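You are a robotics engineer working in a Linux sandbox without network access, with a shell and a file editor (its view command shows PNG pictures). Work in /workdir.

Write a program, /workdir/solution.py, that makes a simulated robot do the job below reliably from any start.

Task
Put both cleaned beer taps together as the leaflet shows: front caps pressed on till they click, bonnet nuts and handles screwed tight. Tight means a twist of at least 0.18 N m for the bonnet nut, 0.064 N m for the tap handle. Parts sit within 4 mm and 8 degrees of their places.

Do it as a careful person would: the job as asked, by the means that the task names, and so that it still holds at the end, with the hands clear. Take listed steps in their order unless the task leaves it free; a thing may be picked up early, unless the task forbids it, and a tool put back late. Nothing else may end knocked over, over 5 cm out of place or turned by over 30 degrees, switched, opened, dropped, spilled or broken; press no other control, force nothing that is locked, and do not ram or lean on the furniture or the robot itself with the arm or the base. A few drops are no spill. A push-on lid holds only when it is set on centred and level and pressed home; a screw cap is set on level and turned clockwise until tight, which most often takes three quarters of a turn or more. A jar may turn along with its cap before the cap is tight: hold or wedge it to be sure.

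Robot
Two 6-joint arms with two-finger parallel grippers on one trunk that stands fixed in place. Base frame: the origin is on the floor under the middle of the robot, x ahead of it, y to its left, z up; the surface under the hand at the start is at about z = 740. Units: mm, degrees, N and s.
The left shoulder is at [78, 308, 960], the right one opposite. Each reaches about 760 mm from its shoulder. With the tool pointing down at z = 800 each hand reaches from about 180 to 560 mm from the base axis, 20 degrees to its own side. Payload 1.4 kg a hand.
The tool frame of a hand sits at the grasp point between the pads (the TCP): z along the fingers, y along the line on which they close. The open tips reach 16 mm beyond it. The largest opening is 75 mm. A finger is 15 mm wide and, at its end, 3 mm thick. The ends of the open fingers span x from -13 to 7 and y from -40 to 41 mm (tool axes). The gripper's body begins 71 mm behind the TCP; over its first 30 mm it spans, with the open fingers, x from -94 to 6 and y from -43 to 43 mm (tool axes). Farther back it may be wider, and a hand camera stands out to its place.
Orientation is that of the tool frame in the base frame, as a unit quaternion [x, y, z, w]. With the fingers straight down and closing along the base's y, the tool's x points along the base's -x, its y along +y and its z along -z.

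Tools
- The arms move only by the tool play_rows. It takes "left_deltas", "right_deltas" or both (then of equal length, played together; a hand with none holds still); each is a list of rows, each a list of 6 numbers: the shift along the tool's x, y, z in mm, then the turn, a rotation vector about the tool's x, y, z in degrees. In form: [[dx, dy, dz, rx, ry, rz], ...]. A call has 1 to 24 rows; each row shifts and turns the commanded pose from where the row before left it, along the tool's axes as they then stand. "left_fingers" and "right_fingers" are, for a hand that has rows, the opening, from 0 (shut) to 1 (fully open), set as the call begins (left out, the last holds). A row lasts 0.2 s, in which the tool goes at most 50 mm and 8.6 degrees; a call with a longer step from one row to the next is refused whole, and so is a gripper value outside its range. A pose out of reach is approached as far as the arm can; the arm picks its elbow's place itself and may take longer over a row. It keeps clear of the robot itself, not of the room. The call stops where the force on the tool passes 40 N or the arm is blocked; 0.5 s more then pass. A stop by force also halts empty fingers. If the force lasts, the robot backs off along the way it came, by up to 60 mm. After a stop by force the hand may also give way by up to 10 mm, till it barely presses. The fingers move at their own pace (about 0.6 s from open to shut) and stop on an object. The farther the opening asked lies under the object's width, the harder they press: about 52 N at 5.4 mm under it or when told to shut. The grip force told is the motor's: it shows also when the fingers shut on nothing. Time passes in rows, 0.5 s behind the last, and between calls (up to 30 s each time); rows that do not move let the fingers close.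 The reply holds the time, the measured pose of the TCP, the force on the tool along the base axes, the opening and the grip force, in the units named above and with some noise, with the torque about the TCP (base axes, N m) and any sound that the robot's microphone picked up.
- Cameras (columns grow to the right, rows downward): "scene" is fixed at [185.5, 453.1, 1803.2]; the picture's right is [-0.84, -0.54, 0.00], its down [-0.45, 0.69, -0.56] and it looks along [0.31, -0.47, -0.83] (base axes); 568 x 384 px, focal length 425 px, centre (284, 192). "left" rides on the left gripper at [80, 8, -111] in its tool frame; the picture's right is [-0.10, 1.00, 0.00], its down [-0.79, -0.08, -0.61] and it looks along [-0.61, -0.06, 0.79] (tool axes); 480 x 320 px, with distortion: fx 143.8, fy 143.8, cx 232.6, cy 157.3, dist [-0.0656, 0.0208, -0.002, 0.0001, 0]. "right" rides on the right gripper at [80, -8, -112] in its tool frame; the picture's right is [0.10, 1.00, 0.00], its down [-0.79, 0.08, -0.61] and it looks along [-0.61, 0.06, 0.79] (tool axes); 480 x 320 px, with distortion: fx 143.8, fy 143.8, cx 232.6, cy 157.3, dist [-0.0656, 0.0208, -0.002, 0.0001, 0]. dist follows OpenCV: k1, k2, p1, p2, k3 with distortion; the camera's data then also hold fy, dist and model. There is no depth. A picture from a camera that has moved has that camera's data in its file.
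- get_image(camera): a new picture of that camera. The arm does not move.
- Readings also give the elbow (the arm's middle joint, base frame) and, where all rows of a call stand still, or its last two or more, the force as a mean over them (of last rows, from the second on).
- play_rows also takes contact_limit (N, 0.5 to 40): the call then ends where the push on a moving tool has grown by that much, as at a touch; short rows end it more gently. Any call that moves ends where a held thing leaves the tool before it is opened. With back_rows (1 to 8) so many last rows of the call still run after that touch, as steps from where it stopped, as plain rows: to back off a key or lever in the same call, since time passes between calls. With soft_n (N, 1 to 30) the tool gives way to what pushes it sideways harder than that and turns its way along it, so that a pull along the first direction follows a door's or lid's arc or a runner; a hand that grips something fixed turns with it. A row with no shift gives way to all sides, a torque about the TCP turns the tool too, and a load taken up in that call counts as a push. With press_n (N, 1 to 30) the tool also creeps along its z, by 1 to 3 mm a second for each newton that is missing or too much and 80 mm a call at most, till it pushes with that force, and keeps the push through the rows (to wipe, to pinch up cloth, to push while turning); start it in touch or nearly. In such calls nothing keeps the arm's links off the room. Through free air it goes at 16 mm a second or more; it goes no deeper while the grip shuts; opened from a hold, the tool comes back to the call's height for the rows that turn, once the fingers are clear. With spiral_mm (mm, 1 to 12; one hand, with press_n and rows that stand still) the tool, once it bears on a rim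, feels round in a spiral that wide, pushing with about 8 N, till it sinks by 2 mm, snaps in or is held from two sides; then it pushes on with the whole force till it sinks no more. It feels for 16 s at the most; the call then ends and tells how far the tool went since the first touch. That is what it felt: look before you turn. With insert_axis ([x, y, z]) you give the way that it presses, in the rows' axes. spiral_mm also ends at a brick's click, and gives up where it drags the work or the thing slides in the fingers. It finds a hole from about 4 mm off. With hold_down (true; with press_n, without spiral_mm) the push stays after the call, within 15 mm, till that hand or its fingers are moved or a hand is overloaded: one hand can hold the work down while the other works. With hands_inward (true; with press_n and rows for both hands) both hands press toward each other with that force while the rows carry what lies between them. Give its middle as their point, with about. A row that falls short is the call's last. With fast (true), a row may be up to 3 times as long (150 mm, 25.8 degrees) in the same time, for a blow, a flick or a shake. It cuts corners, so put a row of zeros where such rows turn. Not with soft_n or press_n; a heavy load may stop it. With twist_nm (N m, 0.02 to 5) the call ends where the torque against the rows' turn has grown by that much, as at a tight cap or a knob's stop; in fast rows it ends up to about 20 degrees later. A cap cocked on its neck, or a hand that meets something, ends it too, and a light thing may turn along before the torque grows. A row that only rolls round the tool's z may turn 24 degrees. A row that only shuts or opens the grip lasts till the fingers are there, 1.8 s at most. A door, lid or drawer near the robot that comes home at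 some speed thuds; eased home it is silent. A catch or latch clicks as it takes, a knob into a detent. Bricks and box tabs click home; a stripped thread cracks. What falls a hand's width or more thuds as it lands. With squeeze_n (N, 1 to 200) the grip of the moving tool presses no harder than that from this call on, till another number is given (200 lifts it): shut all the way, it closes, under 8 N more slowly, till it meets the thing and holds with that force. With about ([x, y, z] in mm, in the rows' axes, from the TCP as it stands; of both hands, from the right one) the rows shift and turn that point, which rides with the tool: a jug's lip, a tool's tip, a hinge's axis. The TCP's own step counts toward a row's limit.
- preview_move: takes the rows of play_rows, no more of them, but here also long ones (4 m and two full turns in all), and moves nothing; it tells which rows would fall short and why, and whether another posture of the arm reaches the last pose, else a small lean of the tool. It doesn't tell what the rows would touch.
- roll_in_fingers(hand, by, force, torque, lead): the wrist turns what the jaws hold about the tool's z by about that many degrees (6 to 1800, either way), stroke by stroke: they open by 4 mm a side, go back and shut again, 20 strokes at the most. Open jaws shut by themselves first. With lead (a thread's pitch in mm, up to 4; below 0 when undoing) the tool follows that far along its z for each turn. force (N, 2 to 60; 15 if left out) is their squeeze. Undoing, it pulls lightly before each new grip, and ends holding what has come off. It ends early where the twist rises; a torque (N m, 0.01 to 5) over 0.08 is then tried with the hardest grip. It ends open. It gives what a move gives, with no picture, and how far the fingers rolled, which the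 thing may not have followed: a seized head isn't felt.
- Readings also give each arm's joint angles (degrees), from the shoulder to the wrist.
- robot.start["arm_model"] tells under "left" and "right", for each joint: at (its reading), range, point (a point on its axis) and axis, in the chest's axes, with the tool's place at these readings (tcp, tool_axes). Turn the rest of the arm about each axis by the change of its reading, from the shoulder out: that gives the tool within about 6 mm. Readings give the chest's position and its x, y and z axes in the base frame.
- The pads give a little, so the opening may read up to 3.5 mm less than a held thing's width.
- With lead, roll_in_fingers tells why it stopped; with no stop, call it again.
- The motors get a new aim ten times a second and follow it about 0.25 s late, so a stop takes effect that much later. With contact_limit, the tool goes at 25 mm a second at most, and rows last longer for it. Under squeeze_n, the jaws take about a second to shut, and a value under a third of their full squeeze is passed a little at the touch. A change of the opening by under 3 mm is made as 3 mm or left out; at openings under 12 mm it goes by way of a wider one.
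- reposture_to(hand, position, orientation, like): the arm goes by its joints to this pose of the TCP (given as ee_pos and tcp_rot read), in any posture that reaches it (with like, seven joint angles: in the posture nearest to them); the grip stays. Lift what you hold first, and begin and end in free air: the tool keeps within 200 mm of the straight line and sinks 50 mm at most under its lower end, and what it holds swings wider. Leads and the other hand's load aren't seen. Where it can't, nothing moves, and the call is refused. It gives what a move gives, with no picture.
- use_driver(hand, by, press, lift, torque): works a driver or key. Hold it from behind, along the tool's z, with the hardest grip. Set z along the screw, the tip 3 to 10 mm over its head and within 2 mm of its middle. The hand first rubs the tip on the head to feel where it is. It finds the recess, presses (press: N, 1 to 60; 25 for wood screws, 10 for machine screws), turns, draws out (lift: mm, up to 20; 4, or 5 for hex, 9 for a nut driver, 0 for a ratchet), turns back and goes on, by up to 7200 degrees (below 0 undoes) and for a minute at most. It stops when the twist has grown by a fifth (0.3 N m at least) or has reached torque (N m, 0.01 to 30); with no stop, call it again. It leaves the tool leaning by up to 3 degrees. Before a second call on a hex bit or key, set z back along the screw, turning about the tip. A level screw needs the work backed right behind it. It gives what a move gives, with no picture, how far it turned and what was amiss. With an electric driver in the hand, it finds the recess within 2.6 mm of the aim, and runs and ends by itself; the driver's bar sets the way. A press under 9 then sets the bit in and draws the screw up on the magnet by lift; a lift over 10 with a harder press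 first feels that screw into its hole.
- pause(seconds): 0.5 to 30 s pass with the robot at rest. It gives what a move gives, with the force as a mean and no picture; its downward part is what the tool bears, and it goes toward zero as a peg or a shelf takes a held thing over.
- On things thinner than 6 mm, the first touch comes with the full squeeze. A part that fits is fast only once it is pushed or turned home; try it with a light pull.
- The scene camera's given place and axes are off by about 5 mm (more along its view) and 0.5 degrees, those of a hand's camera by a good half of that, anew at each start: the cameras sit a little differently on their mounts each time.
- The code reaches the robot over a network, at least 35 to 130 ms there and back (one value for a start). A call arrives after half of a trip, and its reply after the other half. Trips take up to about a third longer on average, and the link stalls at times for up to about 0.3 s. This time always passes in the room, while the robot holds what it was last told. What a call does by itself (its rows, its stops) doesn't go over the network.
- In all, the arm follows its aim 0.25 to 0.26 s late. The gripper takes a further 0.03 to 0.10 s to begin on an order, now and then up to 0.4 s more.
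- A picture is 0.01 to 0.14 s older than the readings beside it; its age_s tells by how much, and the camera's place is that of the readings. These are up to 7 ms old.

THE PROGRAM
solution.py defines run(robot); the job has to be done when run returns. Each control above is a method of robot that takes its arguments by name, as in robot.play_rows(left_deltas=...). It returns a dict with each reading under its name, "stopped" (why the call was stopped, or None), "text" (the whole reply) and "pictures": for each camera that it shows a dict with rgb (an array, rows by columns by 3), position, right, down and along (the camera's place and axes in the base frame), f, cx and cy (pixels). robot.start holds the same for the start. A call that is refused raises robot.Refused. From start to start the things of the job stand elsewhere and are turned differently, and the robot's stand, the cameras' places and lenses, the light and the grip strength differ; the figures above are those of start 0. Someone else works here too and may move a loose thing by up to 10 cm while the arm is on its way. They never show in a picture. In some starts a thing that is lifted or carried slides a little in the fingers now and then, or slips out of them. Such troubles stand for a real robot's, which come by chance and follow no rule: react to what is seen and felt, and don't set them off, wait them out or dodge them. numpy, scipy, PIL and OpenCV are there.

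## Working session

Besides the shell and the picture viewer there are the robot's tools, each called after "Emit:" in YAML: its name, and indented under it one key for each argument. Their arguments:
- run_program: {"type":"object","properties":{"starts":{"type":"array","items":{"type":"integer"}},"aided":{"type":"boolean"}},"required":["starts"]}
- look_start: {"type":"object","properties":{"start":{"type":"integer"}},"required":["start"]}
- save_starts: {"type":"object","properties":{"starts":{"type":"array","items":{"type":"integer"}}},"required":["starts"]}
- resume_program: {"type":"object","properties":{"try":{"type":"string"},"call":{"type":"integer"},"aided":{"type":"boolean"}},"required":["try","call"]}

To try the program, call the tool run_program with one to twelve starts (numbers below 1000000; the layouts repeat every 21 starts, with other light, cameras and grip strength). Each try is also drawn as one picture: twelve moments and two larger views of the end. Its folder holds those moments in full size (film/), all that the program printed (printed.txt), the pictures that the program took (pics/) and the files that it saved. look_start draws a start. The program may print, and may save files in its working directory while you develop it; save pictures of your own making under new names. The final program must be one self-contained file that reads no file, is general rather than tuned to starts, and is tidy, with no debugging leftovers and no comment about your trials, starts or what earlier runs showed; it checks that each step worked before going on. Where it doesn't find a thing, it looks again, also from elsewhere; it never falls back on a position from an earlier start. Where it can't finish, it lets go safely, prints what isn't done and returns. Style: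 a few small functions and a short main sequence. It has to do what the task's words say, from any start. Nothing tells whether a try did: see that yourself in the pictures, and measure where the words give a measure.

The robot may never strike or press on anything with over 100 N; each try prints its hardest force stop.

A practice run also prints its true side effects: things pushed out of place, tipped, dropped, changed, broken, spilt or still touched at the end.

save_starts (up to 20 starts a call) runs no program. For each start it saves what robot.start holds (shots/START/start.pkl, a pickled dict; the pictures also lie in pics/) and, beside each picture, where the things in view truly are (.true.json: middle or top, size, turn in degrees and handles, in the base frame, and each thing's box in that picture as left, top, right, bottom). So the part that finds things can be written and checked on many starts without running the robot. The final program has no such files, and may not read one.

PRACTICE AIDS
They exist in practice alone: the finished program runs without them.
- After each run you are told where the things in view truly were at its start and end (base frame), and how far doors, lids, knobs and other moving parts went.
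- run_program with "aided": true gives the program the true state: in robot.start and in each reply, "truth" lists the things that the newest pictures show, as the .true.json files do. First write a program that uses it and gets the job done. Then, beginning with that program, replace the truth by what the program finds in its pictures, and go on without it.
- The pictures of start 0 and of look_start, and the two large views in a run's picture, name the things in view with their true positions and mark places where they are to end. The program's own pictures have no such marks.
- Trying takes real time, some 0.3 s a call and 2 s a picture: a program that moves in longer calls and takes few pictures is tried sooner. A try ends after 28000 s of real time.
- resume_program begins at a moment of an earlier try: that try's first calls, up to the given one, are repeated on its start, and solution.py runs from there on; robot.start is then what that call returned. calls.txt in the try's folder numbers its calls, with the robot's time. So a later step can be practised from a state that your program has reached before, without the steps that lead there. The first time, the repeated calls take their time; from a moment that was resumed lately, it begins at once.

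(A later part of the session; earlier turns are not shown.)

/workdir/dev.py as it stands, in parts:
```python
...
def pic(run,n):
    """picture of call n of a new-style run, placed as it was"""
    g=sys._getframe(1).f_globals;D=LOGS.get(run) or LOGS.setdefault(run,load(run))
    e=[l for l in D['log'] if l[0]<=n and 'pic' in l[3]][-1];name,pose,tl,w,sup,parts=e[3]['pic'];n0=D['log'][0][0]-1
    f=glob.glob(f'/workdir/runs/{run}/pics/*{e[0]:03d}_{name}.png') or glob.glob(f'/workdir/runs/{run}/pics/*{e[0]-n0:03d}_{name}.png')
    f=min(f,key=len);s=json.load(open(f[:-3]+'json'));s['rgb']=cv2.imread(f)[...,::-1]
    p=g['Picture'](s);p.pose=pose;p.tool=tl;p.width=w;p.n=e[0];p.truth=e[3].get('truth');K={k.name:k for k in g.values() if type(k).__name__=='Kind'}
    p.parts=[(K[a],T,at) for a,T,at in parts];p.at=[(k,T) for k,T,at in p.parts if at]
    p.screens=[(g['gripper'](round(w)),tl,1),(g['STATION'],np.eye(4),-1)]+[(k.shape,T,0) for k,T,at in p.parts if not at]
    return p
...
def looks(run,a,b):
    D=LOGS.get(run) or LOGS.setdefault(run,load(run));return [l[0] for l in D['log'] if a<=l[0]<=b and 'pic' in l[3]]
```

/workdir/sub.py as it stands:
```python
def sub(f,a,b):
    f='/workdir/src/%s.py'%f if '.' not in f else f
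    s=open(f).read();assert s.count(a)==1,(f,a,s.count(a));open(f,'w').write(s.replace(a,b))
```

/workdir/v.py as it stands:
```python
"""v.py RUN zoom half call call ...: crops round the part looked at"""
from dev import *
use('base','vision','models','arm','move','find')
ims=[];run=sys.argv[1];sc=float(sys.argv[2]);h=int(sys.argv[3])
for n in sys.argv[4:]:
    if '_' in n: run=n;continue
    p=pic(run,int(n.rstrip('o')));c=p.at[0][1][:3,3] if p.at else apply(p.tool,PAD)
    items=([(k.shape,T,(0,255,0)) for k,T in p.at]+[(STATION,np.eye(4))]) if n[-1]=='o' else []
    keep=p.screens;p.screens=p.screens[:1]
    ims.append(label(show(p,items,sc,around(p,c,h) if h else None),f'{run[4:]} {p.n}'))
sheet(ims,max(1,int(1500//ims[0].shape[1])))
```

```bash
cd /workdir; ls runs | tail -8; cut -c1-260 runs/029_start101/dev.txt | head -220
```

```text
028_start78
028_start79
028_start81
028_start82
029_start101
029_start84
029_start89
029_start94
2 2s #0 put_on left piston
29 39s survey handle[11 360 59]0.74 handle[12 -240 58]0.71 badge[12 260 49]0.66 badge[13 -340 47]0.59 piston[-130 -239 28]0.55 piston[-130 360 29]0.62 lever[-61 360 48]0.50 lever[-60 -240 47]0.44 nut[-61 301 22]0.64 nut[-59 -299 23]0.60 washer[-32 252 16]0.72 
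29 39s   plan 3.0 left y-9p44r-8
42 72s   grasp 10.0 [-140.7 361.0 28.6]
45 75s   picked [-130.1 359.8 27.7] T[-127 359 58]y-91t5 Gerr [0.1 0.0 1.1 -0.1 -0.7 0.0]
59 92s    SLID [-1.0 -0.2 -0.7 -0.6 0.3 -0.8] [-58.7 57.9 97.0] T[-59 57 96]y-90t12
59 92s   aim [-1.2 0.2 -0.7 -0.4 -1.2 0.6] 0.59 [-58.7 57.9 97.0] T[-59 57 96]y-90t12 y-1p56r-0
62 103s   in [-0.5 0.8 -0.3]
66 107s   check T[-33 58 100]y-90t1 0.38 [-0.1 0.5 -0.4]
66 107s #1 g left piston
77 130s   pushed T[-4 58 99]y-90t0
77 130s #2 put_on left front cap
85 148s   inspect front cap GONE [-123.9 266.2 22.6] [-1.00 0.09 0.02] 0.44 T[-69 238 24]y-107t90
113 190s survey handle[12 360 58]0.78 handle[12 -240 58]0.70 badge[13 260 48]0.64 badge[13 -340 47]0.57 piston[-129 -240 28]0.49 lever[-60 360 47]0.52 lever[-59 -240 47]0.43 nut[-61 301 22]0.63 washer[-32 251 15]0.67 nut[-58 -299 21]0.57 cap[-68 238 23]0.54 co
120 220s   inspect front cap sure [-68.9 238.0 24.0] [-0.96 0.29 0.01] 0.54 T[-69 238 24]y-107t90
120 220s   plan 2.6 left y-20p50r-4
134 237s   grasp 25.7 [-73.1 239.1 24.4]
137 240s   picked [-69.9 238.0 24.0] T[-68 237 53]y-107t90 Gerr [-0.1 -0.0 1.4 0.4 -0.0 -0.1]
145 249s   aim [-1.4 -0.2 -0.0 0.1 -0.4 0.2] 0.68 [-43.4 58.0 102.1] T[-43 58 102]y-89t88 y-8p48r-10
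147 258s    out from [-36.8 59.0 99.5]
176 289s   aim [-1.6 0.3 0.4 -0.3 -0.8 0.2] 0.67 [-43.6 58.8 104.0] T[-43 58 104]y-89t89 y-9p47r-10
179 299s   in [-0.9 0.1 -0.9]
183 305s    ! play_rows None heard: snap
188 311s   check T[-32 58 100]y-90t90 0.54 [-0.2 0.2 0.2]
188 311s #3 put_on left ball lever
188 311s   plan 4.1 left y15p60r-1
197 322s   grasp 6.6 [-60.3 360.0 70.5]
199 325s   picked [-60.4 359.4 47.7] T[-58 359 77]y-90t0 Gerr [0.6 -0.0 0.7 -0.4 -1.1 0.2]
208 336s   aim [0.7 0.7 -1.3 0.3 0.9 0.7] 0.75 [1.2 58.5 138.7] T[1 58 139]y-104t1 y0p57r-0
210 345s    out from [1.2 58.6 135.1]
241 379s   aim [0.8 0.6 -0.0 0.4 2.4 -0.6] 0.72 [0.7 58.4 140.0] T[1 58 140]y-105t2 y-1p56r0
244 389s    out from [1.3 59.6 135.4]
256 402s   aim [-0.3 0.0 0.1 -0.5 0.6 0.7] 0.71 [1.6 58.3 140.1] T[1 58 140]y-104t1 y-0p58r-1
258 411s    out from [1.2 59.1 135.3]
270 424s   aim [0.5 -0.6 -0.2 0.2 0.8 0.3] 0.70 [1.0 58.3 139.8] T[1 58 140]y-104t1 y-0p57r-0
272 433s    out from [0.5 58.6 135.4]
282 444s   aim [0.0 0.3 0.6 -0.6 0.0 0.5] 0.72 [0.0 57.7 140.6] T[-1 57 141]y-104t1 y-0p58r-1
284 453s    out from [1.6 58.9 135.7]
341 518s   aim [2.9 -0.2 2.8 -0.6 5.1 -0.1] 0.71 [2.9 58.1 142.7] T[3 58 141]y-104t7 y-2p52r-2
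344 528s    out from [1.7 59.5 135.6]
389 578s   aim [-0.9 0.4 0.4 2.1 -0.8 1.8] 0.71 [1.7 57.1 140.4] T[1 57 140]y-102t2 y3p59r2
392 588s TROUBLE the ball lever does not go on 0.72 [0.1 -0.0 1.3]
393 588s    out from [0.7 57.2 136.1]
413 611s   aim [-0.3 -0.5 0.2 -0.1 2.2 0.2] 0.66 [1.0 57.5 140.2] T[1 57 140]y-103t3 y-0p57r-0
416 621s    out from [1.2 58.1 135.4]
473 685s   aim [0.8 -0.3 1.8 -0.2 4.0 -0.6] 0.65 [1.7 57.8 141.7] T[2 58 141]y-104t4 y-1p55r-0
476 695s    out from [1.1 58.9 134.9]
489 708s   aim [-0.2 0.8 1.0 -0.1 -0.2 0.7] 0.69 [1.1 58.9 141.0] T[0 59 141]y-102t1 y0p59r-0
491 717s    out from [1.6 58.8 135.5]
499 726s   aim [0.8 -0.1 0.3 -0.2 0.3 0.4] 0.67 [1.0 59.0 140.3] T[0 59 140]y-103t2 y-0p58r-0
501 735s    out from [1.1 58.3 135.2]
513 747s   aim [0.5 0.6 -0.5 0.7 1.1 -0.1] 0.73 [1.1 57.2 139.5] T[1 57 140]y-103t2 y-0p57r0
515 756s   in [0.9 0.4 -0.4]
519 760s   check T[0 58 130]y-101t0 0.58 [0.1 -0.1 0.0]
519 760s #4 put_on left ball washer
522 766s   inspect ball washer sure [-32.0 251.5 15.3] [-0.01 -0.01 1.00] 0.73 T[-32 252 16]y-31t0
522 766s   plan 3.2 right y40p46r0
536 790s   grasp 14.3 [-31.6 252.3 22.4]
538 792s   picked [-30.7 252.8 15.6] T[-32 253 47]y-31t0 Gerr [-0.4 0.0 1.3 0.0 -0.2 -0.1]
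543 799s   aim [-0.9 -0.1 1.0 -0.3 0.6 0.3] 0.56 [-3.5 56.8 174.0] T[-5 56 174]y-51t7 y20p54r-0
546 812s   in [1.5 0.9 -1.3]
550 816s   check T[0 58 130]y-51t0 0.53 [-0.1 0.1 -0.8]
550 816s #5 put_on left bonnet nut
557 832s   inspect bonnet nut sure [-60.7 301.3 21.6] [-0.01 0.00 1.00] 0.53 T[-60 301 21]y-29t0
557 832s   plan 2.2 left y-10p51r-0
571 850s   grasp 31.3 [-63.4 302.1 24.4]
574 853s    ! play_rows stopped in row 7 (left hand): the held thing left the tool; the commanded pose is now the measured one stopped in row 7 (left hand): the held thing left the tool; the commanded pose is now the measured one
575 854s TROUBLE stopped in row 7 (left hand): the held thing left the tool; the commanded pose is now the measured one 0.57 [0.0 0.1 0.1]
606 909s survey badge[12 260 48]0.69 handle[12 360 58]0.77 badge[13 -340 48]0.63 handle[12 -240 58]0.68 piston[-129 -240 28]0.57 lever[-61 -240 48]0.42 nut[-74 303 21]0.57 nut[-59 -299 22]0.56 washer[-105 -437 6]0.62 collar[-80 60 6]0.51 collar[-113 -67 6]0.53
613 937s   inspect bonnet nut sure [-74.1 303.5 21.6] [-0.01 0.01 1.00] 0.51 T[-74 303 21]y28t0
613 937s   plan 2.1 right y49p45r-1
634 969s   grasp 31.6 [-75.7 301.7 24.3]
636 971s   picked [-74.5 302.5 21.5] T[-76 301 48]y28t1 Gerr [-0.5 0.0 1.4 -0.3 -0.4 0.0]
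649 986s   aim [-0.7 -0.3 0.1 -0.4 0.5 0.0] 0.62 [-3.9 56.5 178.0] T[-3 56 177]y-2t7 y19p52r-1
652 998s   in [-1.0 0.1 0.1]
656 1002s   check T[0 58 133]y-1t0 0.55 [-0.6 0.7 -0.0]
656 1002s #6 screw left bonnet nut
656 1002s   strokes right y68p45r0 13
666 1015s   twist 10 11 9 10 10 6 11 8 7 13 12 9 6 11 6 10 8 13 9 9 8 9 7 11 8 9 11 12 9 7 11 12 8 13 13 12 8 10 8 11 11 11 10 9 8 13 13 10 21 52 33
772 1179s   check T[0 58 129]y-23t0 0.50 [-0.3 -0.3 -0.2]
772 1179s #7 put_on left brass collar
779 1186s   inspect brass collar sure [-79.6 59.8 6.3] [-0.00 -0.02 1.00] 0.63 T[-80 59 6]y11t0
779 1186s   plan 2.4 right y31p46r1
788 1197s   grasp 18.5 [-79.6 59.5 11.8]
790 1199s   picked [-79.6 60.3 6.2] T[-77 61 39]y11t0 Gerr [0.1 0.0 0.8 0.2 -0.0 -0.1]
800 1210s    SLID [-0.0 0.3 -1.0 -0.1 8.4 0.1] [-3.5 57.7 174.3] T[-3 58 173]y3t9
830 1244s   aim [-0.3 0.6 -0.1 -1.2 4.9 0.5] 0.58 [-2.4 57.5 172.9] T[-2 57 172]y4t9 y21p56r1
834 1256s   in [-1.4 1.0 1.7]
838 1260s   check T[0 58 146]y3t0 0.50 [-0.2 0.6 -0.2]
838 1260s #8 put_on left tap handle
838 1260s   plan 2.1 left y-10p48r-1
850 1278s   grasp 20.7 [11.3 360.3 38.1]
852 1280s   picked [12.7 360.0 57.6] T[12 360 86]y-90t0 Gerr [0.1 -0.0 0.6 -0.2 -0.1 0.1]
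862 1292s   aim [0.0 0.2 -0.2 0.5 0.3 -0.6] 0.76 [-6.1 63.6 213.4] T[-7 64 213]y-120t10 y-41p58r0
864 1301s   in [2.2 -1.5 -0.4]
868 1305s   check T[0 58 205]y-118t0 0.77 [-0.4 -1.0 -0.1]
868 1305s #9 screw left tap handle
868 1305s   strokes right y68p45r0 13
878 1322s   twist 11 10 9 9 7 7 9 4 7 6 9 10 8 7 6 11 14 8 8 5 8 11 11 9 6 9 9 7 10 12 12 13 11 9 11 7 10 9 6 7 9 8 9 7 5 5 6 8 10 7 10 10 8 9 10 9 3 4 10 10 10 9 9 12 38 35
1015 1533s   check T[0 58 200]y-119t0 0.69 [0.4 0.7 0.3]
1015 1533s #10 put_on right piston
1015 1533s   plan 1.6 right y-1p41r-1
1026 1547s   grasp 10.0 [-140.7 -240.4 28.2]
1028 1549s   picked [-130.9 -240.3 28.5] T[-129 -241 59]y-89t0 Gerr [-0.5 -0.0 -0.6 -0.1 -0.4 -0.2]
1045 1568s   aim [-1.7 -0.1 0.7 0.3 -1.0 -0.2] 0.36 [-59.2 -58.0 98.5] T[-59 -58 98]y-90t10 y-0p50r0
1047 1577s    out from [-54.5 -58.2 99.5]
1058 1588s   aim [-1.0 -0.2 -0.6 -0.3 0.4 0.1] 0.39 [-58.6 -58.2 99.2] T[-58 -59 98]y-90t10 y-0p49r-0
1061 1600s   in [-1.6 0.2 -0.4]
1065 1604s   check T[-32 -58 100]y-90t0 0.30 [-0.2 0.0 -0.4]
1065 1604s #11 g right piston
1075 1619s   pushed T[-4 -58 99]y-89t0
1075 1619s #12 put_on right front cap
1082 1632s   inspect front cap sure [-77.8 -353.7 24.5] [-0.96 -0.27 -0.00] 0.49 T[-78 -354 23]y-74t90
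1082 1632s   plan 2.1 right y19p45r3
1094 1645s   grasp 25.8 [-80.0 -354.7 23.4]
1096 1648s   picked [-77.5 -354.4 24.0] T[-79 -354 55]y-79t89 Gerr [-0.4 0.0 -0.3 -0.1 0.2 0.2]
1108 1664s   aim [-1.1 -0.3 -0.6 0.1 -0.4 0.1] 0.62 [-43.0 -58.3 101.6] T[-45 -59 102]y-90t89 y0p45r-0
1110 1673s   in [0.8 0.1 -0.9]
1113 1677s    ! play_rows None heard: snap
1118 1683s   check T[-32 -58 100]y-90t90 0.43 [0.2 0.4 0.9]
1118 1683s #13 put_on right ball lever
1118 1683s   plan 1.4 right y-22p44r-2
1129 1696s   grasp 6.6 [-60.1 -237.8 69.8]
1131 1698s   picked [-60.6 -239.8 47.9] T[-59 -240 79]y-90t2 Gerr [-0.1 -0.0 -0.1 -0.2 -0.2 0.1]
1147 1716s   aim [-0.2 0.1 0.8 0.8 -0.6 -0.4] 0.51 [-0.5 -58.3 140.8] T[0 -58 140]y-71t1 y0p44r1
1149 1725s    out from [-0.2 -59.1 136.4]
1156 1733s   aim [0.2 0.9 1.7 1.0 -1.0 0.1] 0.58 [-1.9 -57.7 141.7] T[-1 -58 141]y-70t1 y1p44r1
1158 1742s    out from [-0.3 -58.0 136.4]
1215 1807s   aim [-1.5 -0.3 -1.2 0.1 -1.1 0.7] 0.50 [-0.7 -58.3 138.8] T[0 -58 139]y-71t1 y0p45r1
1218 1816s    out from [-0.4 -59.1 136.4]
1229 1828s   aim [-0.4 -0.1 1.1 0.3 0.8 0.4] 0.50 [0.1 -57.3 141.1] T[1 -57 141]y-71t2 y0p43r0
1231 1837s    out from [-0.0 -58.0 136.4]
1241 1848s   aim [0.2 -0.2 0.9 0.1 -1.4 0.8] 0.48 [-0.6 -59.2 140.9] T[0 -59 140]y-70t0 y1p45r0
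1243 1856s    out from [-0.0 -59.3 136.8]
1262 1878s   aim [0.6 -0.4 1.8 -0.2 1.3 0.5] 0.52 [-1.7 -58.3 141.8] T[0 -58 141]y-71t1 y0p43r-0
1265 1888s    out from [-0.9 -58.4 136.3]
1322 1952s   aim [-3.8 -1.0 -1.9 -0.5 1.2 -0.7] 0.54 [-0.1 -58.7 138.1] T[1 -58 138]y-72t2 y-1p43r-1
1325 1962s TROUBLE the ball lever does not go on 0.53 [0.2 -0.3 0.4]
1327 1963s    out from [-0.7 -58.1 136.5]
1359 1999s   aim [-0.3 0.2 0.6 0.3 0.7 -0.2] 0.50 [0.1 -58.0 140.6] T[1 -58 140]y-73t1 y0p44r0
1362 2009s    out from [-0.3 -58.9 136.1]
1381 2031s   aim [0.6 -0.0 0.4 0.2 -0.5 0.2] 0.56 [-1.2 -58.1 140.4] T[-1 -58 140]y-73t1 y0p45r0
1384 2040s    out from [-0.6 -58.4 136.3]
1441 2105s   aim [-1.7 -0.2 -0.1 0.2 1.0 -0.2] 0.53 [0.3 -58.3 139.9] T[1 -58 140]y-73t2 y-0p44r-0
1444 2114s    out from [-0.2 -59.5 136.2]
1450 2122s   aim [-0.8 -0.2 1.8 -0.0 1.0 0.1] 0.55 [-0.2 -57.2 141.8] T[0 -57 142]y-73t2 y-0p44r-0
1452 2130s    out from [0.0 -58.8 136.0]
1458 2137s   aim [-0.5 -0.4 1.8 -0.3 1.2 -0.0] 0.51 [0.2 -59.3 141.8] T[1 -59 142]y-74t3 y-0p43r-0
1460 2146s    out from [0.2 -58.9 136.1]
1517 2211s   aim [2.2 0.1 1.8 0.2 -0.1 -0.2] 0.60 [-0.8 -58.0 141.8] T[0 -58 142]y-75t1 y-0p45r0
1520 2221s    out from [0.3 -58.8 136.4]
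1577 2286s   aim [-3.4 -0.8 -1.0 -0.1 2.0 -1.3] 0.50 [0.8 -58.7 138.9] T[1 -58 139]y-75t3 y-1p43r-1
1580 2295s TROUBLE the ball lever does not go on 0.50 [0.2 -0.2 0.5]
1582 2297s    out from [-0.2 -58.8 135.9]
1591 2307s   aim [-0.6 -0.5 -1.1 -0.4 1.2 -0.1] 0.55 [0.0 -58.3 138.9] T[1 -58 139]y-75t3 y-1p44r-0
1593 2316s    out from [0.1 -58.0 136.0]
1650 2380s   aim [1.3 -0.1 0.7 0.1 0.6 -0.3] 0.58 [0.2 -58.2 140.7] T[0 -58 141]y-76t2 y-1p44r-0
1653 2390s    out from [0.4 -59.1 136.2]
1663 2401s   aim [-0.1 0.0 1.3 -0.3 0.7 0.5] 0.49 [1.8 -57.8 141.3] T[2 -58 141]y-75t3 y-0p44r-0
1665 2410s    out from [0.8 -58.7 135.9]
1671 2417s   aim [-0.1 -0.8 1.6 0.1 0.4 -0.1] 0.56 [0.2 -57.9 141.6] T[0 -58 141]y-76t2 y-0p44r-0
1673 2426s    out from [0.7 -58.6 136.2]
1679 2433s   aim [0.9 -0.6 1.5 -0.0 -0.8 -0.0] 0.59 [0.4 -59.6 141.5] T[0 -60 141]y-76t2 y-0p45r-0
1681 2442s    out from [1.0 -58.7 135.8]
1738 2506s   aim [1.8 -0.1 4.2 -0.1 1.5 -0.3] 0.54 [-0.3 -58.0 144.2] T[1 -57 141]y-77t3 y-1p43r-0
1741 2516s    out from [0.0 -59.6 136.0]
1798 2581s   aim [-1.1 0.1 0.9 -0.2 -0.5 -0.2] 0.59 [1.6 -57.8 140.9] T[1 -58 140]y-77t2 y-1p45r-0
1801 2590s TROUBLE the ball lever does not go on 0.58 [0.2 -0.1 0.6]
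1803 2592s    out from [0.5 -58.4 136.4]
1813 2603s   aim [0.3 0.0 -0.4 0.1 0.1 -0.1] 0.62 [0.4 -58.0 139.6] T[0 -58 139]y-77t3 y-0p44r-0
1815 2612s    out from [1.0 -59.3 136.1]
1872 2677s   aim [1.7 0.2 1.8 0.5 -0.4 0.0] 0.61 [0.0 -58.1 141.8] T[0 -59 142]y-77t2 y0p45r-0
1875 2686s    out from [0.5 -57.7 135.1]
1904 2719s   aim [-0.0 0.2 0.5 0.7 0.1 -0.7] 0.56 [1.5 -58.2 140.5] T[1 -58 140]y-78t3 y-0p44r0
1907 2729s    out from [0.8 -58.3 134.5]
1913 2736s   aim [0.5 0.2 1.1 0.3 -1.6 0.3] 0.57 [-0.4 -56.9 141.1] T[0 -57 141]y-77t1 y0p46r-0
1915 2745s   in [0.9 0.2 0.1]
1919 2749s   check T[0 -58 130]y-80t0 0.37 [-0.0 -0.4 -1.1]
1919 2749s #14 put_on right ball washer
1926 2762s   inspect ball washer sure [-105.0 -437.4 6.4] [0.01 0.02 1.00] 0.59 T[-105 -438 6]y114t0
1926 2762s   plan 2.9 right y-31p45r-1
1935 2774s    unplaced right 0.39
1938 2777s   grasp 14.5 [-106.5 -437.4 10.8]
1939 2777s    unplaced right 0.39
1941 2781s   picked [-105.8 -438.2 6.3] T[-101 -439 40]y113t1 Gerr [-1.1 -0.1 0.3 0.1 0.0 0.1]
1948 2791s   aim [0.2 -0.1 -0.4 -0.5 0.4 -0.2] 0.62 [-2.1 -59.8 172.5] T[-1 -60 172]y172t15 y30p60r-0
1951 2804s    out from [7.1 -54.8 160.9]
1959 2812s   aim [-0.6 0.1 -0.6 -0.1 0.9 0.3] 0.67 [-4.2 -60.3 172.4] T[-3 -60 172]y169t11 y31p62r0
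1962 2824s    out from [6.7 -55.8 156.4]
1968 2830s   aim [-0.4 -0.8 0.2 -0.0 0.6 -0.2] 0.65 [-1.4 -59.7 173.1] T[-1 -60 172]y165t4 y30p63r0
1971 2843s   in [-0.2 0.2 0.3]
1975 2847s   check T[0 -58 130]y166t0 0.44 [-0.3 0.3 0.2]
1975 2847s #15 put_on right bonnet nut
1982 2860s   inspect bonnet nut sure [-58.0 -299.6 21.6] [-0.03 0.01 1.00] 0.50 T[-58 -300 21]y-103t0
1982 2860s   plan 1.5 right y-20p47r0
1993 2875s   grasp 31.6 [-60.1 -299.3 23.8]
1996 2878s   picked [-59.6 -299.1 22.1] T[-57 -299 52]y-102t0 Gerr [-1.0 0.0 0.2 0.6 0.0 0.1]
2009 2894s   aim [0.2 0.2 -0.7 -0.2 -0.2 0.0] 0.61 [-3.3 -58.5 177.2] T[-2 -58 178]y-70t13 y11p62r1
2012 2906s   in [-2.3 -0.9 -0.1]
2016 2911s   check T[0 -58 133]y-68t0 0.45 [-0.1 -0.1 0.1]
2016 2911s #16 screw right bonnet nut
2016 2911s   strokes right y52p45r0 13
2024 2921s   twist 7 11 7 10 8 10 7 10 12 10 10 9 10 9 12 8 13 9 12 13 11 10 7 6 14 9 8 9 8 11 9 11 9 14 14 11 11 7 12 12 11 10 8 9 9 11 11 9 21 60 37
2135 3089s   check T[0 -58 129]y-90t0 0.50 [-0.1 0.7 -0.3]
2135 3089s #17 put_on right brass collar
2142 3099s   inspect brass collar sure [-113.1 -66.4 6.4] [-0.00 -0.00 1.00] 0.60 T[-114 -67 6]y-148t0
2142 3099s   plan 2.4 right y10p40r0
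2155 3116s   grasp 18.5 [-113.7 -66.0 10.4]
2158 3119s   picked [-112.8 -66.2 6.2] T[-111 -67 38]y-148t0 Gerr [-1.0 0.0 0.2 -0.3 -0.3 0.0]
2166 3127s   aim [-0.0 -0.0 0.7 0.4 -0.5 -0.1] 0.56 [-2.8 -58.6 173.6] T[-3 -59 173]y-148t10 y10p50r0
2169 3139s   in [0.2 -0.6 0.2]
2173 3143s   check T[0 -58 146]y-148t0 0.52 [0.0 -0.1 -0.4]
2173 3143s #18 put_on right tap handle
2173 3143s   plan 1.5 right y-6p45r-1
2184 3156s   grasp 20.7 [12.5 -239.5 38.0]
2186 3158s   picked [12.7 -240.5 57.3] T[13 -240 87]y-90t0 Gerr [0.3 -0.0 0.7 -0.4 0.0 0.2]
2198 3172s   aim [0.9 0.3 0.1 -0.1 -0.2 -0.2] 0.71 [-7.6 -59.1 213.6] T[-9 -59 213]y-75t9 y9p53r-0
2200 3181s   in [1.0 0.1 -0.3]
2204 3185s   check T[0 -59 205]y-72t0 0.76 [0.7 0.3 0.3]
2204 3185s #19 screw right tap handle
```

```bash
cd /workdir; export OMP_NUM_THREADS=1 OPENBLAS_NUM_THREADS=1; python3 v.py 029_start101 4 60 201 204 208o 1133 1136 029_start84 189 192
```

```text
Traceback (most recent call last):
  File "/workdir/v.py", line 7, in <module>
    p=pic(run,int(n.rstrip('o')));c=p.at[0][1][:3,3] if p.at else apply(p.tool,PAD)
  File "/workdir/dev.py", line 92, in pic
    f=min(f,key=len);s=json.load(open(f[:-3]+'json'));s['rgb']=cv2.imread(f)[...,::-1]
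ValueError: min() iterable argument is empty
```

```bash
cd /workdir; ls runs/029_start101 runs/029_start101/pics | head -30; ls runs/029_start101/pics | wc -l;  ls runs/029_start101/pics | tail -4; ls runs/028_start78/pics | head -3; du -sh runs; df -h . | tail -1
```

```text
runs/029_start101:
calls.txt
dev.txt
film
film.png
log.pkl
pics
printed.txt
solution.py

runs/029_start101/pics:
000_left.json
000_left.png
000_right.json
000_right.png
000_scene.json
000_scene.png
005_left.json
005_left.png
008_left.json
008_left.png
010_left.json
010_left.png
013_left.json
013_left.png
015_left.json
015_left.png
018_left.json
018_left.png
023_right.json
726
931_right.json
931_right.png
933_right.json
933_right.png
000_left.json
000_left.png
000_right.json
1.9G	runs
/dev/vda        252G  4.2G   78G   6% /
```

```bash
cd /workdir; ls runs/029_start101/pics | grep png | sort -n | sed -n '40,70p' | tr '\n' ' '; sed -n '198,212p' runs/029_start101/calls.txt | cut -c1-120; python3 -c "
from dev import *
print(looks('029_start101',150,260))"
```

```text
135_right.png 137_right.png 141_left.png 143_left.png 146_left.png 149_left.png 152_left.png 154_left.png 162_left.png 166_left.png 170_left.png 173_left.png 179_left.png 182_left.png 193_left.png 207_left.png 220_left.png 223_left.png 225_left.png 228_left.png 231_left.png 234_left.png 237_left.png 241_left.png 247_left.png 250_left.png 257_left.png 263_left.png 276_left.png 283_left.png 286_left.png 198 322.5 s get_image
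199 324.6 s play_rows
200 329.1 s play_rows
201 329.2 s get_image
202 330.0 s reposture_to
203 332.5 s play_rows
204 332.5 s get_image
205 333.8 s play_rows
206 335.0 s play_rows
207 336.2 s play_rows
208 336.3 s get_image
209 341.9 s play_rows
210 345.0 s play_rows
211 347.2 s play_rows
212 348.7 s play_rows
[150, 153, 163, 176, 188, 191, 193, 195, 198, 201, 204, 208, 213, 216, 223, 228, 241, 247, 250, 256]
```

```bash
cd /workdir; python3 - <<'E'
from sub import sub
sub('/workdir/dev.py',"""    f=glob.glob(f'/workdir/runs/{run}/pics/*{e[0]:03d}_{name}.png') or glob.glob(f'/workdir/runs/{run}/pics/*{e[0]-n0:03d}_{name}.png')
    f=min(f,key=len);s=""","""    F=sorted(glob.glob(f'/workdir/runs/{run}/pics/*.png'),key=lambda f:int(f.split('/')[-1].split('_')[0]));G=[l[0] for l in D['log'] if l[1]=='get_image']
    f=F[G.index(e[0])-len(G)];assert name in f.split('/')[-1],(f,name);s=""")
E
export OMP_NUM_THREADS=1 OPENBLAS_NUM_THREADS=1; python3 v.py 029_start101 4 60 201 204 208o 1133 1136 029_start84 189
```

```text
(no output)
```

View /workdir/pics/a.png

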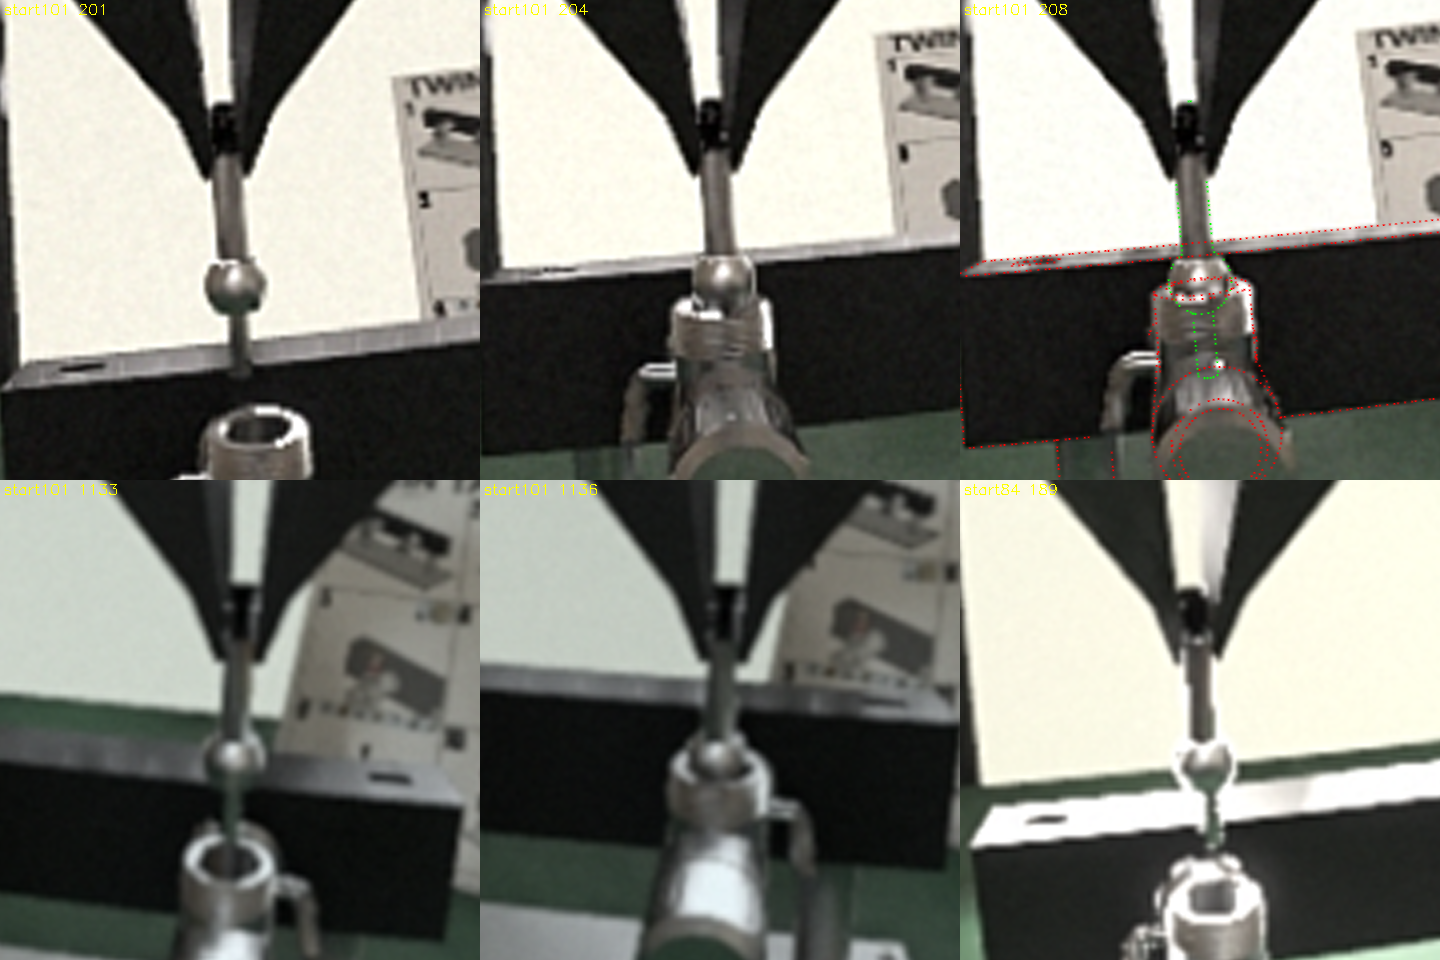

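```bash
cd /workdir; cut -c1-200 runs/029_start101/dev.txt | sed -n '221,262p'; echo ======; cut -c1-200 runs/029_start84/dev.txt | grep -v twist | awk '/#10/{p=1} p' | head -90
```

```text
2204 3185s   strokes right y52p45r0 13
2212 3195s   twist 8 7 9 11 10 8 10 10 8 6 14 12 8 10 9 8 10 8 9 8 6 6 5 7 9 8 10 7 12 8 8 7 12 7 4 8 7 11 6 8 7 3 7 7 9 10 7 6 7 5 8 11 7 10 8 9 7 10 10 9 6 8 10 19 38 36
2355 3413s   check T[0 -59 200]y-75t0 0.72 [0.4 0.0 0.1]
2355 3413s #20 put_on left badge
2355 3413s   plan 7.0 left y-13p59r-21
2376 3442s   grasp 48.5 [10.6 259.9 58.8]
2379 3445s   picked [12.6 259.8 47.7] T[14 260 78]y-90t1 Gerr [-0.2 -3.7 1.6 0.3 -0.1 0.1]
2388 3456s   aim [1.0 0.6 0.6 0.8 0.0 -0.2] 0.73 [58.7 111.4 166.7] T[59 112 167]y-92t11 y-14p48r-17
2391 3466s   in [1.4 0.4 1.1]
2395 3470s   check T[56 112 148]y-91t3 0.77 [0.6 -0.2 1.5]
2395 3470s #21 put_on right badge
2395 3470s   plan 4.2 right y17p50r19
2406 3487s   grasp 48.3 [11.2 -340.7 58.8]
2408 3489s   picked [12.3 -340.4 47.4] T[12 -341 77]y-90t0 Gerr [-0.0 3.7 1.5 -1.0 -0.6 0.4]
2432 3516s    SLID [-2.4 -0.9 2.6 0.7 -20.8 -1.0] [57.1 -111.3 164.9] T[54 -114 165]y-89t10
2437 3522s   aim [10.9 -0.8 -0.9 -0.7 -19.0 -6.0] 0.55 [57.1 -111.3 164.9] T[43 -112 165]y-88t12 y22p37r18
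2437 3522s TROUBLE a pose is out of reach 0.55 [-0.6 -0.3 -1.4]
2439 3524s    out from [47.0 -110.5 164.2]
2440 3525s TROUBLE a pose is out of reach 0.55 [-0.6 -0.3 -1.4]
2442 3527s TROUBLE a pose is out of reach 0.55 [-0.6 -0.3 -1.4]
2444 3529s TROUBLE a pose is out of reach 0.55 [-0.6 -0.3 -1.4]
2446 3530s TROUBLE a pose is out of reach 0.55 [-0.6 -0.3 -1.4]
2448 3532s NOT DONE a pose is out of reach
2448 3532s TROUBLE a pose is out of reach 0.55 [-0.6 -0.3 -1.4]
2450 3533s TROUBLE a pose is out of reach 0.55 [-0.6 -0.3 -1.4]
2453 3536s END
======
1682 2428s #10 put_on right piston
1682 2428s   plan 1.8 right y-1p39r-2
1694 2444s   grasp 10.1 [-139.4 -239.0 29.5]
1696 2446s   picked [-130.8 -240.4 28.7] T[-129 -241 58]y-92t4 Gerr [1.6 0.0 -0.4 0.1 0.1 -0.1]
1701 2452s    SLID [-0.5 -0.2 -0.1 -0.4 9.6 -0.3] [-61.2 -56.9 99.1] T[-60 -57 98]y-90t10
1752 2512s   aim [-1.8 -0.2 -3.0 -0.3 11.1 -0.2] 0.44 [-59.8 -58.1 100.2] T[-59 -58 99]y-90t10 y-1p50r-1
1756 2525s    out from [-46.4 -59.8 97.1]
1813 2594s   aim [-4.1 -0.1 -2.7 0.4 0.2 0.8] 0.39 [-61.7 -58.5 97.1] T[-61 -59 96]y-89t19 y1p60r1
1817 2606s    out from [-43.9 -59.1 98.0]
1844 2637s   aim [-1.7 0.4 -0.3 0.2 0.6 0.3] 0.43 [-59.3 -57.8 96.6] T[-58 -59 95]y-90t17 y0p61r0
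1847 2647s    out from [-55.0 -58.2 96.8]
1904 2714s   aim [-2.6 0.0 -1.8 -0.4 0.9 0.4] 0.46 [-60.3 -59.2 96.8] T[-60 -60 95]y-90t17 y-0p60r-0
1908 2727s    out from [-43.0 -58.7 98.4]
1953 2779s   aim [-1.7 -0.1 -1.1 -0.1 0.2 0.1] 0.39 [-59.3 -57.2 97.2] T[-58 -58 96]y-90t16 y-0p62r0
1957 2792s    out from [-40.7 -59.4 99.2]
1989 2829s    SLID [-2.3 -0.0 -1.7 -0.1 -2.7 0.0] [-61.6 -58.4 102.7] T[-60 -59 98]y-90t13
2014 2859s   aim [-1.4 -1.1 0.2 -0.5 -3.1 -0.6] 0.28 [-58.7 -58.9 100.0] T[-57 -58 95]y-90t13 y-1p60r-0
2017 2869s    out from [-53.8 -58.5 102.3]
2020 2873s    SLID [3.6 0.0 2.4 -0.0 -0.6 -0.0] [-80.8 -59.4 86.2] T[-80 -60 85]y-90t9
2046 2902s   aim [-1.8 0.2 -0.2 0.3 0.3 -0.1] 0.40 [-59.5 -57.8 95.1] T[-59 -58 94]y-90t8 y-0p56r0
2049 2911s TROUBLE the piston does not go on 0.39 [0.0 0.0 0.2]
2051 2913s    out from [-54.7 -58.0 99.8]
2070 2935s   aim [-1.4 -0.1 0.2 -0.3 0.7 -0.3] 0.38 [-59.0 -58.1 98.7] T[-58 -59 98]y-91t8 y-1p56r-0
2073 2945s    out from [-54.4 -58.2 99.7]
2081 2954s   aim [-1.3 -0.8 -0.4 -0.3 0.6 -0.1] 0.41 [-58.9 -58.8 99.6] T[-58 -59 99]y-90t8 y-1p56r-0
2084 2965s   in [-1.5 -0.2 0.3]
2088 2969s   check T[-32 -58 100]y-90t2 0.31 [-0.1 0.4 -0.2]
2088 2969s #11 g right piston
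2101 2990s   pushed T[-4 -58 99]y-89t0
2101 2990s #12 put_on right front cap
2109 3006s   inspect front cap sure [-76.8 -295.2 24.2] [-0.96 -0.28 0.00] 0.56 T[-77 -295 23]y-74t90
2109 3006s   plan 1.8 right y13p45r-3
2124 3026s   grasp 25.9 [-79.7 -296.5 24.7]
2127 3029s   picked [-76.9 -295.6 24.4] T[-76 -296 53]y-74t90 Gerr [-0.4 -0.0 1.1 -0.6 -0.2 0.3]
2132 3036s   aim [-1.7 0.4 0.8 -0.2 0.6 0.6] 0.53 [-43.7 -57.7 103.1] T[-45 -58 102]y-91t82 y-1p39r-1
2134 3045s   in [0.7 0.2 0.5]
2137 3050s    ! play_rows None heard: snap
2142 3056s   check T[-32 -58 100]y-90t90 0.59 [0.2 0.3 0.5]
2142 3056s #13 put_on right ball lever
2142 3056s   plan 1.5 right y16p45r-0
2151 3067s   grasp 6.6 [-61.6 -240.7 70.9]
2153 3069s   picked [-61.3 -240.8 48.5] T[-59 -241 78]y-90t1 Gerr [-0.2 0.0 0.8 0.2 -0.4 0.1]
2199 3124s   aim [-1.5 -0.2 -0.1 -0.4 0.6 0.1] 0.61 [-1.1 -58.0 139.9] T[0 -58 140]y-105t1 y-0p45r-1
2202 3134s    out from [-0.8 -58.1 135.3]
2221 3156s   aim [-0.4 0.7 -1.5 -0.1 2.4 0.3] 0.56 [-0.5 -57.3 138.4] T[1 -58 139]y-105t2 y-0p43r-1
2224 3166s    out from [-0.8 -57.8 135.2]
2281 3234s   aim [-2.2 -2.1 -2.1 -2.2 1.3 -2.2] 0.58 [0.1 -58.7 137.8] T[1 -58 138]y-106t3 y-3p42r-1
2284 3244s    out from [0.0 -58.3 135.2]
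2316 3281s   aim [-0.1 -0.8 0.2 -0.5 1.7 0.3] 0.56 [1.0 -57.5 140.2] T[2 -58 140]y-104t3 y-0p43r-1
2319 3291s    out from [-0.0 -57.2 135.3]
2328 3301s   aim [-0.5 0.7 0.0 0.3 0.5 0.2] 0.58 [-0.2 -58.4 140.0] T[0 -59 140]y-104t2 y0p43r-0
2330 3310s    out from [-0.6 -56.5 135.2]
2375 3362s   aim [0.5 0.8 0.9 0.6 2.5 -0.3] 0.56 [-1.0 -57.6 140.9] T[0 -58 141]y-104t2 y-0p43r-0
2378 3372s    out from [-0.5 -57.6 134.9]
2435 3440s   aim [-1.4 -0.2 0.3 -0.4 -1.6 0.3] 0.57 [0.6 -57.9 140.2] T[1 -59 140]y-103t1 y-0p45r-1
2438 3449s TROUBLE the ball lever does not go on 0.62 [-0.3 0.3 -0.9]
2440 3451s    out from [0.1 -56.3 135.8]
2469 3484s   aim [-0.4 -2.2 0.8 -1.5 2.2 -0.3] 0.55 [0.9 -59.3 140.8] T[2 -57 141]y-105t3 y-1p43r1
2472 3494s    out from [-0.3 -58.9 135.4]
2510 3538s   aim [1.6 0.3 0.0 -0.0 0.2 0.5] 0.57 [0.2 -57.7 140.0] T[0 -59 140]y-103t2 y0p43r0
2513 3547s    out from [0.9 -58.1 135.0]
2556 3597s   aim [-0.5 -0.2 -0.2 -0.9 0.6 0.5] 0.55 [1.4 -57.6 139.8] T[1 -58 140]y-102t3 y-1p43r-1
2559 3607s    out from [0.5 -56.1 134.6]
2581 3632s   aim [-0.0 0.2 1.2 0.4 0.8 0.4] 0.58 [0.4 -57.0 141.2] T[1 -58 141]y-102t3 y1p43r-0
2584 3642s    out from [0.6 -57.8 135.2]
2613 3676s   aim [-0.2 0.7 0.4 0.7 0.7 -0.6] 0.59 [0.2 -58.7 140.4] T[1 -59 141]y-103t2 y-0p44r0
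2616 3686s    out from [0.2 -56.8 134.1]
2661 3738s    SLID [-1.9 0.3 2.9 -0.0 -9.8 -0.0] [3.2 -58.0 141.1] T[0 -58 142]y-103t2
2673 3754s   aim [11.2 -0.2 1.5 -0.2 -8.6 -0.5] 0.58 [3.2 -58.0 141.1] T[-3 -58 147]y-101t4 y2p42r0
2676 3764s    out from [6.2 -55.9 139.4]
2679 3767s    SLID [2.8 0.3 -3.4 0.1 11.5 -0.0] [-1.5 -58.5 178.5] T[0 -60 178]y-102t11
2733 3832s   aim [-0.1 -1.0 5.9 -2.9 4.3 -3.0] 0.54 [5.5 -57.3 145.8] T[7 -57 146]y-104t8 y-9p43r-6
2736 3842s TROUBLE the ball lever does not go on 0.58 [-0.3 -0.5 -0.6]
2738 3844s    out from [3.5 -57.2 145.8]
2748 3855s   aim [0.7 -0.6 0.6 -0.1 -1.1 0.4] 0.62 [-0.0 -58.5 140.6] T[0 -59 141]y-102t2 y1p46r0
2750 3864s    out from [0.8 -57.1 135.1]
2798 3920s   aim [2.1 -0.5 1.6 0.2 -1.4 0.3] 0.54 [-0.2 -58.7 141.6] T[0 -59 142]y-102t2 y2p47r1
2801 3930s   in [0.7 0.2 -0.2]
2805 3934s   check T[0 -58 130]y-100t0 0.54 [-0.0 0.4 0.4]
2805 3934s #14 put_on right ball washer
2812 3948s   inspect brass collar sure [-140.6 -427.3 6.1] [-0.01 0.03 1.00] 0.64 T[-140 -427 6]y-25t0
2820 3963s   inspect ball washer sure [-98.2 297.9 16.0] [0.00 0.00 1.00] 0.69 T[-98 298 16]y-84t0
2820 3963s   plan 4.1 right y20p50r-0
2842 3993s    ! play_rows None the right forearm leant on something, up to 7 N
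2867 4031s TROUBLE the fingers missed the ball washer 0.53 [-0.0 0.0 -0.0]
2879 4053s   inspect ball washer sure [-98.3 298.0 16.1] [-0.01 0.01 1.00] 0.70 T[-98 298 16]y-84t0
2879 4053s   plan 4.1 right y20p50r-0
2926 4131s TROUBLE the fingers missed the ball washer 0.52 [0.1 -0.1 0.0]
2938 4153s   inspect ball washer sure [-98.2 298.0 16.2] [0.00 0.01 1.00] 0.68 T[-98 298 16]y-84t0
2938 4153s   plan 4.1 right y20p50r-0
```

```bash
cd /workdir; grep -h -E "SLID|left the tool" runs/029_start{84,89,94}/dev.txt | cut -c1-160; echo =====; cut -c1-200 runs/029_start94/dev.txt | grep -v twist | head -90
```

```text
1238 1721s    SLID [-0.5 -0.3 -0.0 0.1 -2.2 -0.1] [-2.0 56.9 176.7] T[-3 57 176]y-28t8
1701 2452s    SLID [-0.5 -0.2 -0.1 -0.4 9.6 -0.3] [-61.2 -56.9 99.1] T[-60 -57 98]y-90t10
1989 2829s    SLID [-2.3 -0.0 -1.7 -0.1 -2.7 0.0] [-61.6 -58.4 102.7] T[-60 -59 98]y-90t13
2020 2873s    SLID [3.6 0.0 2.4 -0.0 -0.6 -0.0] [-80.8 -59.4 86.2] T[-80 -60 85]y-90t9
2661 3738s    SLID [-1.9 0.3 2.9 -0.0 -9.8 -0.0] [3.2 -58.0 141.1] T[0 -58 142]y-103t2
2679 3767s    SLID [2.8 0.3 -3.4 0.1 11.5 -0.0] [-1.5 -58.5 178.5] T[0 -60 178]y-102t11
244 354s    SLID [-2.4 -0.3 4.0 0.3 -13.7 -0.2] [4.2 59.4 142.0] T[1 59 142]y-76t0
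301 427s    SLID [4.3 0.0 1.5 0.5 1.4 -0.3] [-1.1 57.0 172.5] T[-2 56 177]y-76t12
343 474s    SLID [-4.2 -0.2 -1.1 0.4 -1.7 -0.2] [6.7 58.3 144.8] T[3 58 146]y-77t15
377 520s    SLID [-6.4 -0.3 -3.5 -0.0 1.2 0.0] [-1.2 62.0 149.8] T[-9 62 146]y-76t18
603 808s    SLID [6.6 -0.1 4.2 0.7 -2.4 -0.5] [-2.7 60.2 167.1] T[-12 60 172]y-80t30
683 923s    SLID [6.6 0.5 -6.5 -0.3 21.7 0.4] [-9.8 57.0 179.5] T[-10 56 183]y-80t33
111 176s    SLID [1.0 -0.4 0.7 0.2 7.1 0.2] [-61.4 57.9 104.0] T[-61 57 104]y-89t85
=====
2 3s #0 put_on left piston
29 40s survey handle[12 -240 58]0.76 badge[13 -340 48]0.72 badge[12 260 48]0.70 piston[-130 360 29]0.64 piston[-129 -239 28]0.53 lever[-61 -240 49]0.52 lever[-61 360 48]0.57 handle[25 326 22]0.76 wash
29 40s   plan 2.0 left y1p40r1
40 74s   grasp 10.1 [-141.6 360.7 29.0]
43 77s   picked [-131.1 360.6 28.5] T[-129 360 58]y-88t2 Gerr [-0.1 0.0 0.4 0.4 -0.8 -0.2]
48 84s   aim [-1.8 -0.7 0.5 -0.1 0.0 0.0] 0.36 [-59.4 57.3 98.7] T[-60 57 98]y-90t10 y-0p50r0
51 95s   in [-0.6 -0.1 -0.2]
55 100s   check T[-33 58 100]y-90t2 0.28 [-0.3 0.2 -0.6]
55 100s #1 g left piston
67 118s   pushed T[-4 58 99]y-90t0
67 118s #2 put_on left front cap
75 130s   inspect front cap sure [-124.0 241.7 23.9] [-0.94 -0.34 0.01] 0.50 T[-124 242 23]y-70t90
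75 130s   plan 2.2 left y22p45r2
86 142s   grasp 25.9 [-126.2 241.2 24.2]
88 145s   picked [-124.6 241.5 24.3] T[-122 241 55]y-71t90 Gerr [0.5 0.0 -0.5 0.5 -0.4 0.0]
105 163s   aim [-0.5 0.8 0.9 0.2 1.9 0.3] 0.54 [-42.5 58.7 103.4] T[-42 59 103]y-88t83 y1p39r1
107 172s    out from [-38.6 60.8 94.8]
111 176s    SLID [1.0 -0.4 0.7 0.2 7.1 0.2] [-61.4 57.9 104.0] T[-61 57 104]y-89t85
118 183s   aim [-0.7 -0.6 0.4 -0.2 -0.3 -0.2] 0.58 [-42.6 57.3 104.0] T[-42 57 105]y-89t91 y1p48r0
120 192s   in [-0.5 1.1 -1.7]
128 206s    ! play_rows None heard: snap
133 212s   check T[-32 58 100]y-90t90 0.49 [0.0 0.2 -0.2]
133 212s #3 put_on left ball lever
133 212s   plan 1.7 left y-2p44r0
142 224s   grasp 6.6 [-60.8 359.5 70.3]
144 226s   picked [-61.0 360.2 48.2] T[-59 360 78]y-90t0 Gerr [-0.2 -0.0 0.1 0.2 -0.2 -0.3]
149 234s   aim [-0.7 -0.1 -0.1 -0.4 0.3 0.0] 0.67 [-0.5 58.2 139.9] T[0 58 140]y-88t1 y0p42r0
151 243s   in [1.0 0.5 -0.5]
155 247s   check T[1 58 130]y-88t0 0.46 [0.1 -0.1 -2.0]
155 247s #4 put_on left ball washer
162 258s   inspect ball washer sure [-58.4 76.4 6.0] [0.01 0.00 1.00] 0.65 T[-60 76 6]y-7t0
162 258s   plan 2.8 left y-30p44r-0
174 274s   grasp 14.3 [-59.1 75.3 12.2]
177 277s   picked [-58.6 75.9 6.1] T[-58 76 37]y-7t0 Gerr [0.4 -0.0 0.8 -0.0 -0.2 -0.1]
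185 287s   aim [0.4 0.6 -0.7 0.6 0.4 0.2] 0.50 [-1.9 60.2 172.3] T[-3 60 172]y-7t9 y-30p53r0
188 299s   in [1.2 0.9 -0.5]
192 304s   check T[0 58 130]y-7t0 0.57 [0.1 0.2 -1.2]
192 304s #5 put_on left bonnet nut
199 316s   inspect bonnet nut sure [-65.7 269.6 21.6] [-0.03 0.00 1.00] 0.48 T[-66 269 21]y-126t0
199 316s   plan 1.6 left y-0p42r-0
211 331s   grasp 31.8 [-66.9 268.7 24.4]
214 334s   picked [-68.0 269.6 22.1] T[-64 269 50]y-126t0 Gerr [1.2 -0.0 -0.3 -0.2 -0.0 -0.1]
221 342s   aim [-0.8 0.4 0.8 -0.4 0.4 0.1] 0.48 [-3.7 60.6 178.7] T[-2 59 178]y-156t6 y-31p48r-1
224 355s   in [-2.1 1.9 0.8]
228 359s   check T[0 58 133]y-156t0 0.47 [-0.5 -0.3 -0.1]
228 359s #6 screw left bonnet nut
228 359s   strokes left y22p45r0 13
348 552s   check T[0 58 129]y-174t0 0.50 [-0.8 -0.3 0.3]
348 552s #7 put_on left brass collar
351 561s   inspect brass collar sure [-41.9 -136.0 5.0] [0.00 -0.01 1.00] 0.66 T[-43 -138 6]y-33t0
351 561s   plan 2.9 right y20p45r0
362 575s   grasp 18.5 [-41.0 -136.8 12.1]
365 578s   picked [-40.3 -136.6 5.4] T[-40 -137 37]y-32t0 Gerr [-0.3 0.0 0.6 -0.1 0.1 -0.0]
374 590s   aim [0.6 -0.6 -0.7 -0.9 -0.1 -0.3] 0.47 [-1.4 55.3 172.2] T[-5 53 172]y-9t7 y39p54r-1
377 601s   in [1.7 1.9 -0.5]
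381 606s   check T[-1 57 146]y-8t0 0.53 [0.2 -0.3 -0.2]
381 606s #8 put_on left tap handle
389 623s   inspect tap handle sure [24.8 325.8 21.9] [-1.00 0.03 0.07] 0.67 T[26 326 21]y-1t86
389 623s   plan 6.1 left y-13p42r-10
401 640s   grasp 18.2 [45.9 326.4 23.6]
404 642s   picked [26.7 325.9 21.5] T[25 325 50]y-2t86 Gerr [-0.8 -0.6 0.1 0.2 -0.5 -0.1]
415 659s   aim [-0.4 0.7 0.8 0.4 0.6 -0.0] 0.63 [0.7 67.4 214.4] T[1 66 215]y80t8 y-91p53r1
417 668s   in [-1.6 0.3 -0.8]
421 672s TROUBLE the tap handle does not sit right 0.67 [-0.5 -0.3 -3.0]
423 674s   plan 1.7 left y-30p45r0
424 675s TROUBLE no clear way 0.67 [-0.5 -0.3 -3.0]
426 678s   plan 1.7 left y-30p45r0
427 679s TROUBLE no clear way 0.67 [-0.5 -0.3 -3.0]
429 682s   plan 1.7 left y-30p45r0
430 683s TROUBLE no clear way 0.67 [-0.5 -0.3 -3.0]
432 686s   plan 1.7 left y-30p45r0
433 687s TROUBLE no clear way 0.67 [-0.5 -0.3 -3.0]
435 690s   plan 1.7 left y-30p45r0
436 691s NOT DONE no clear way
436 691s TROUBLE no clear way 0.67 [-0.5 -0.3 -3.0]
440 702s TROUBLE no clear way 0.67 [-0.5 -0.3 -3.0]
443 705s END
```

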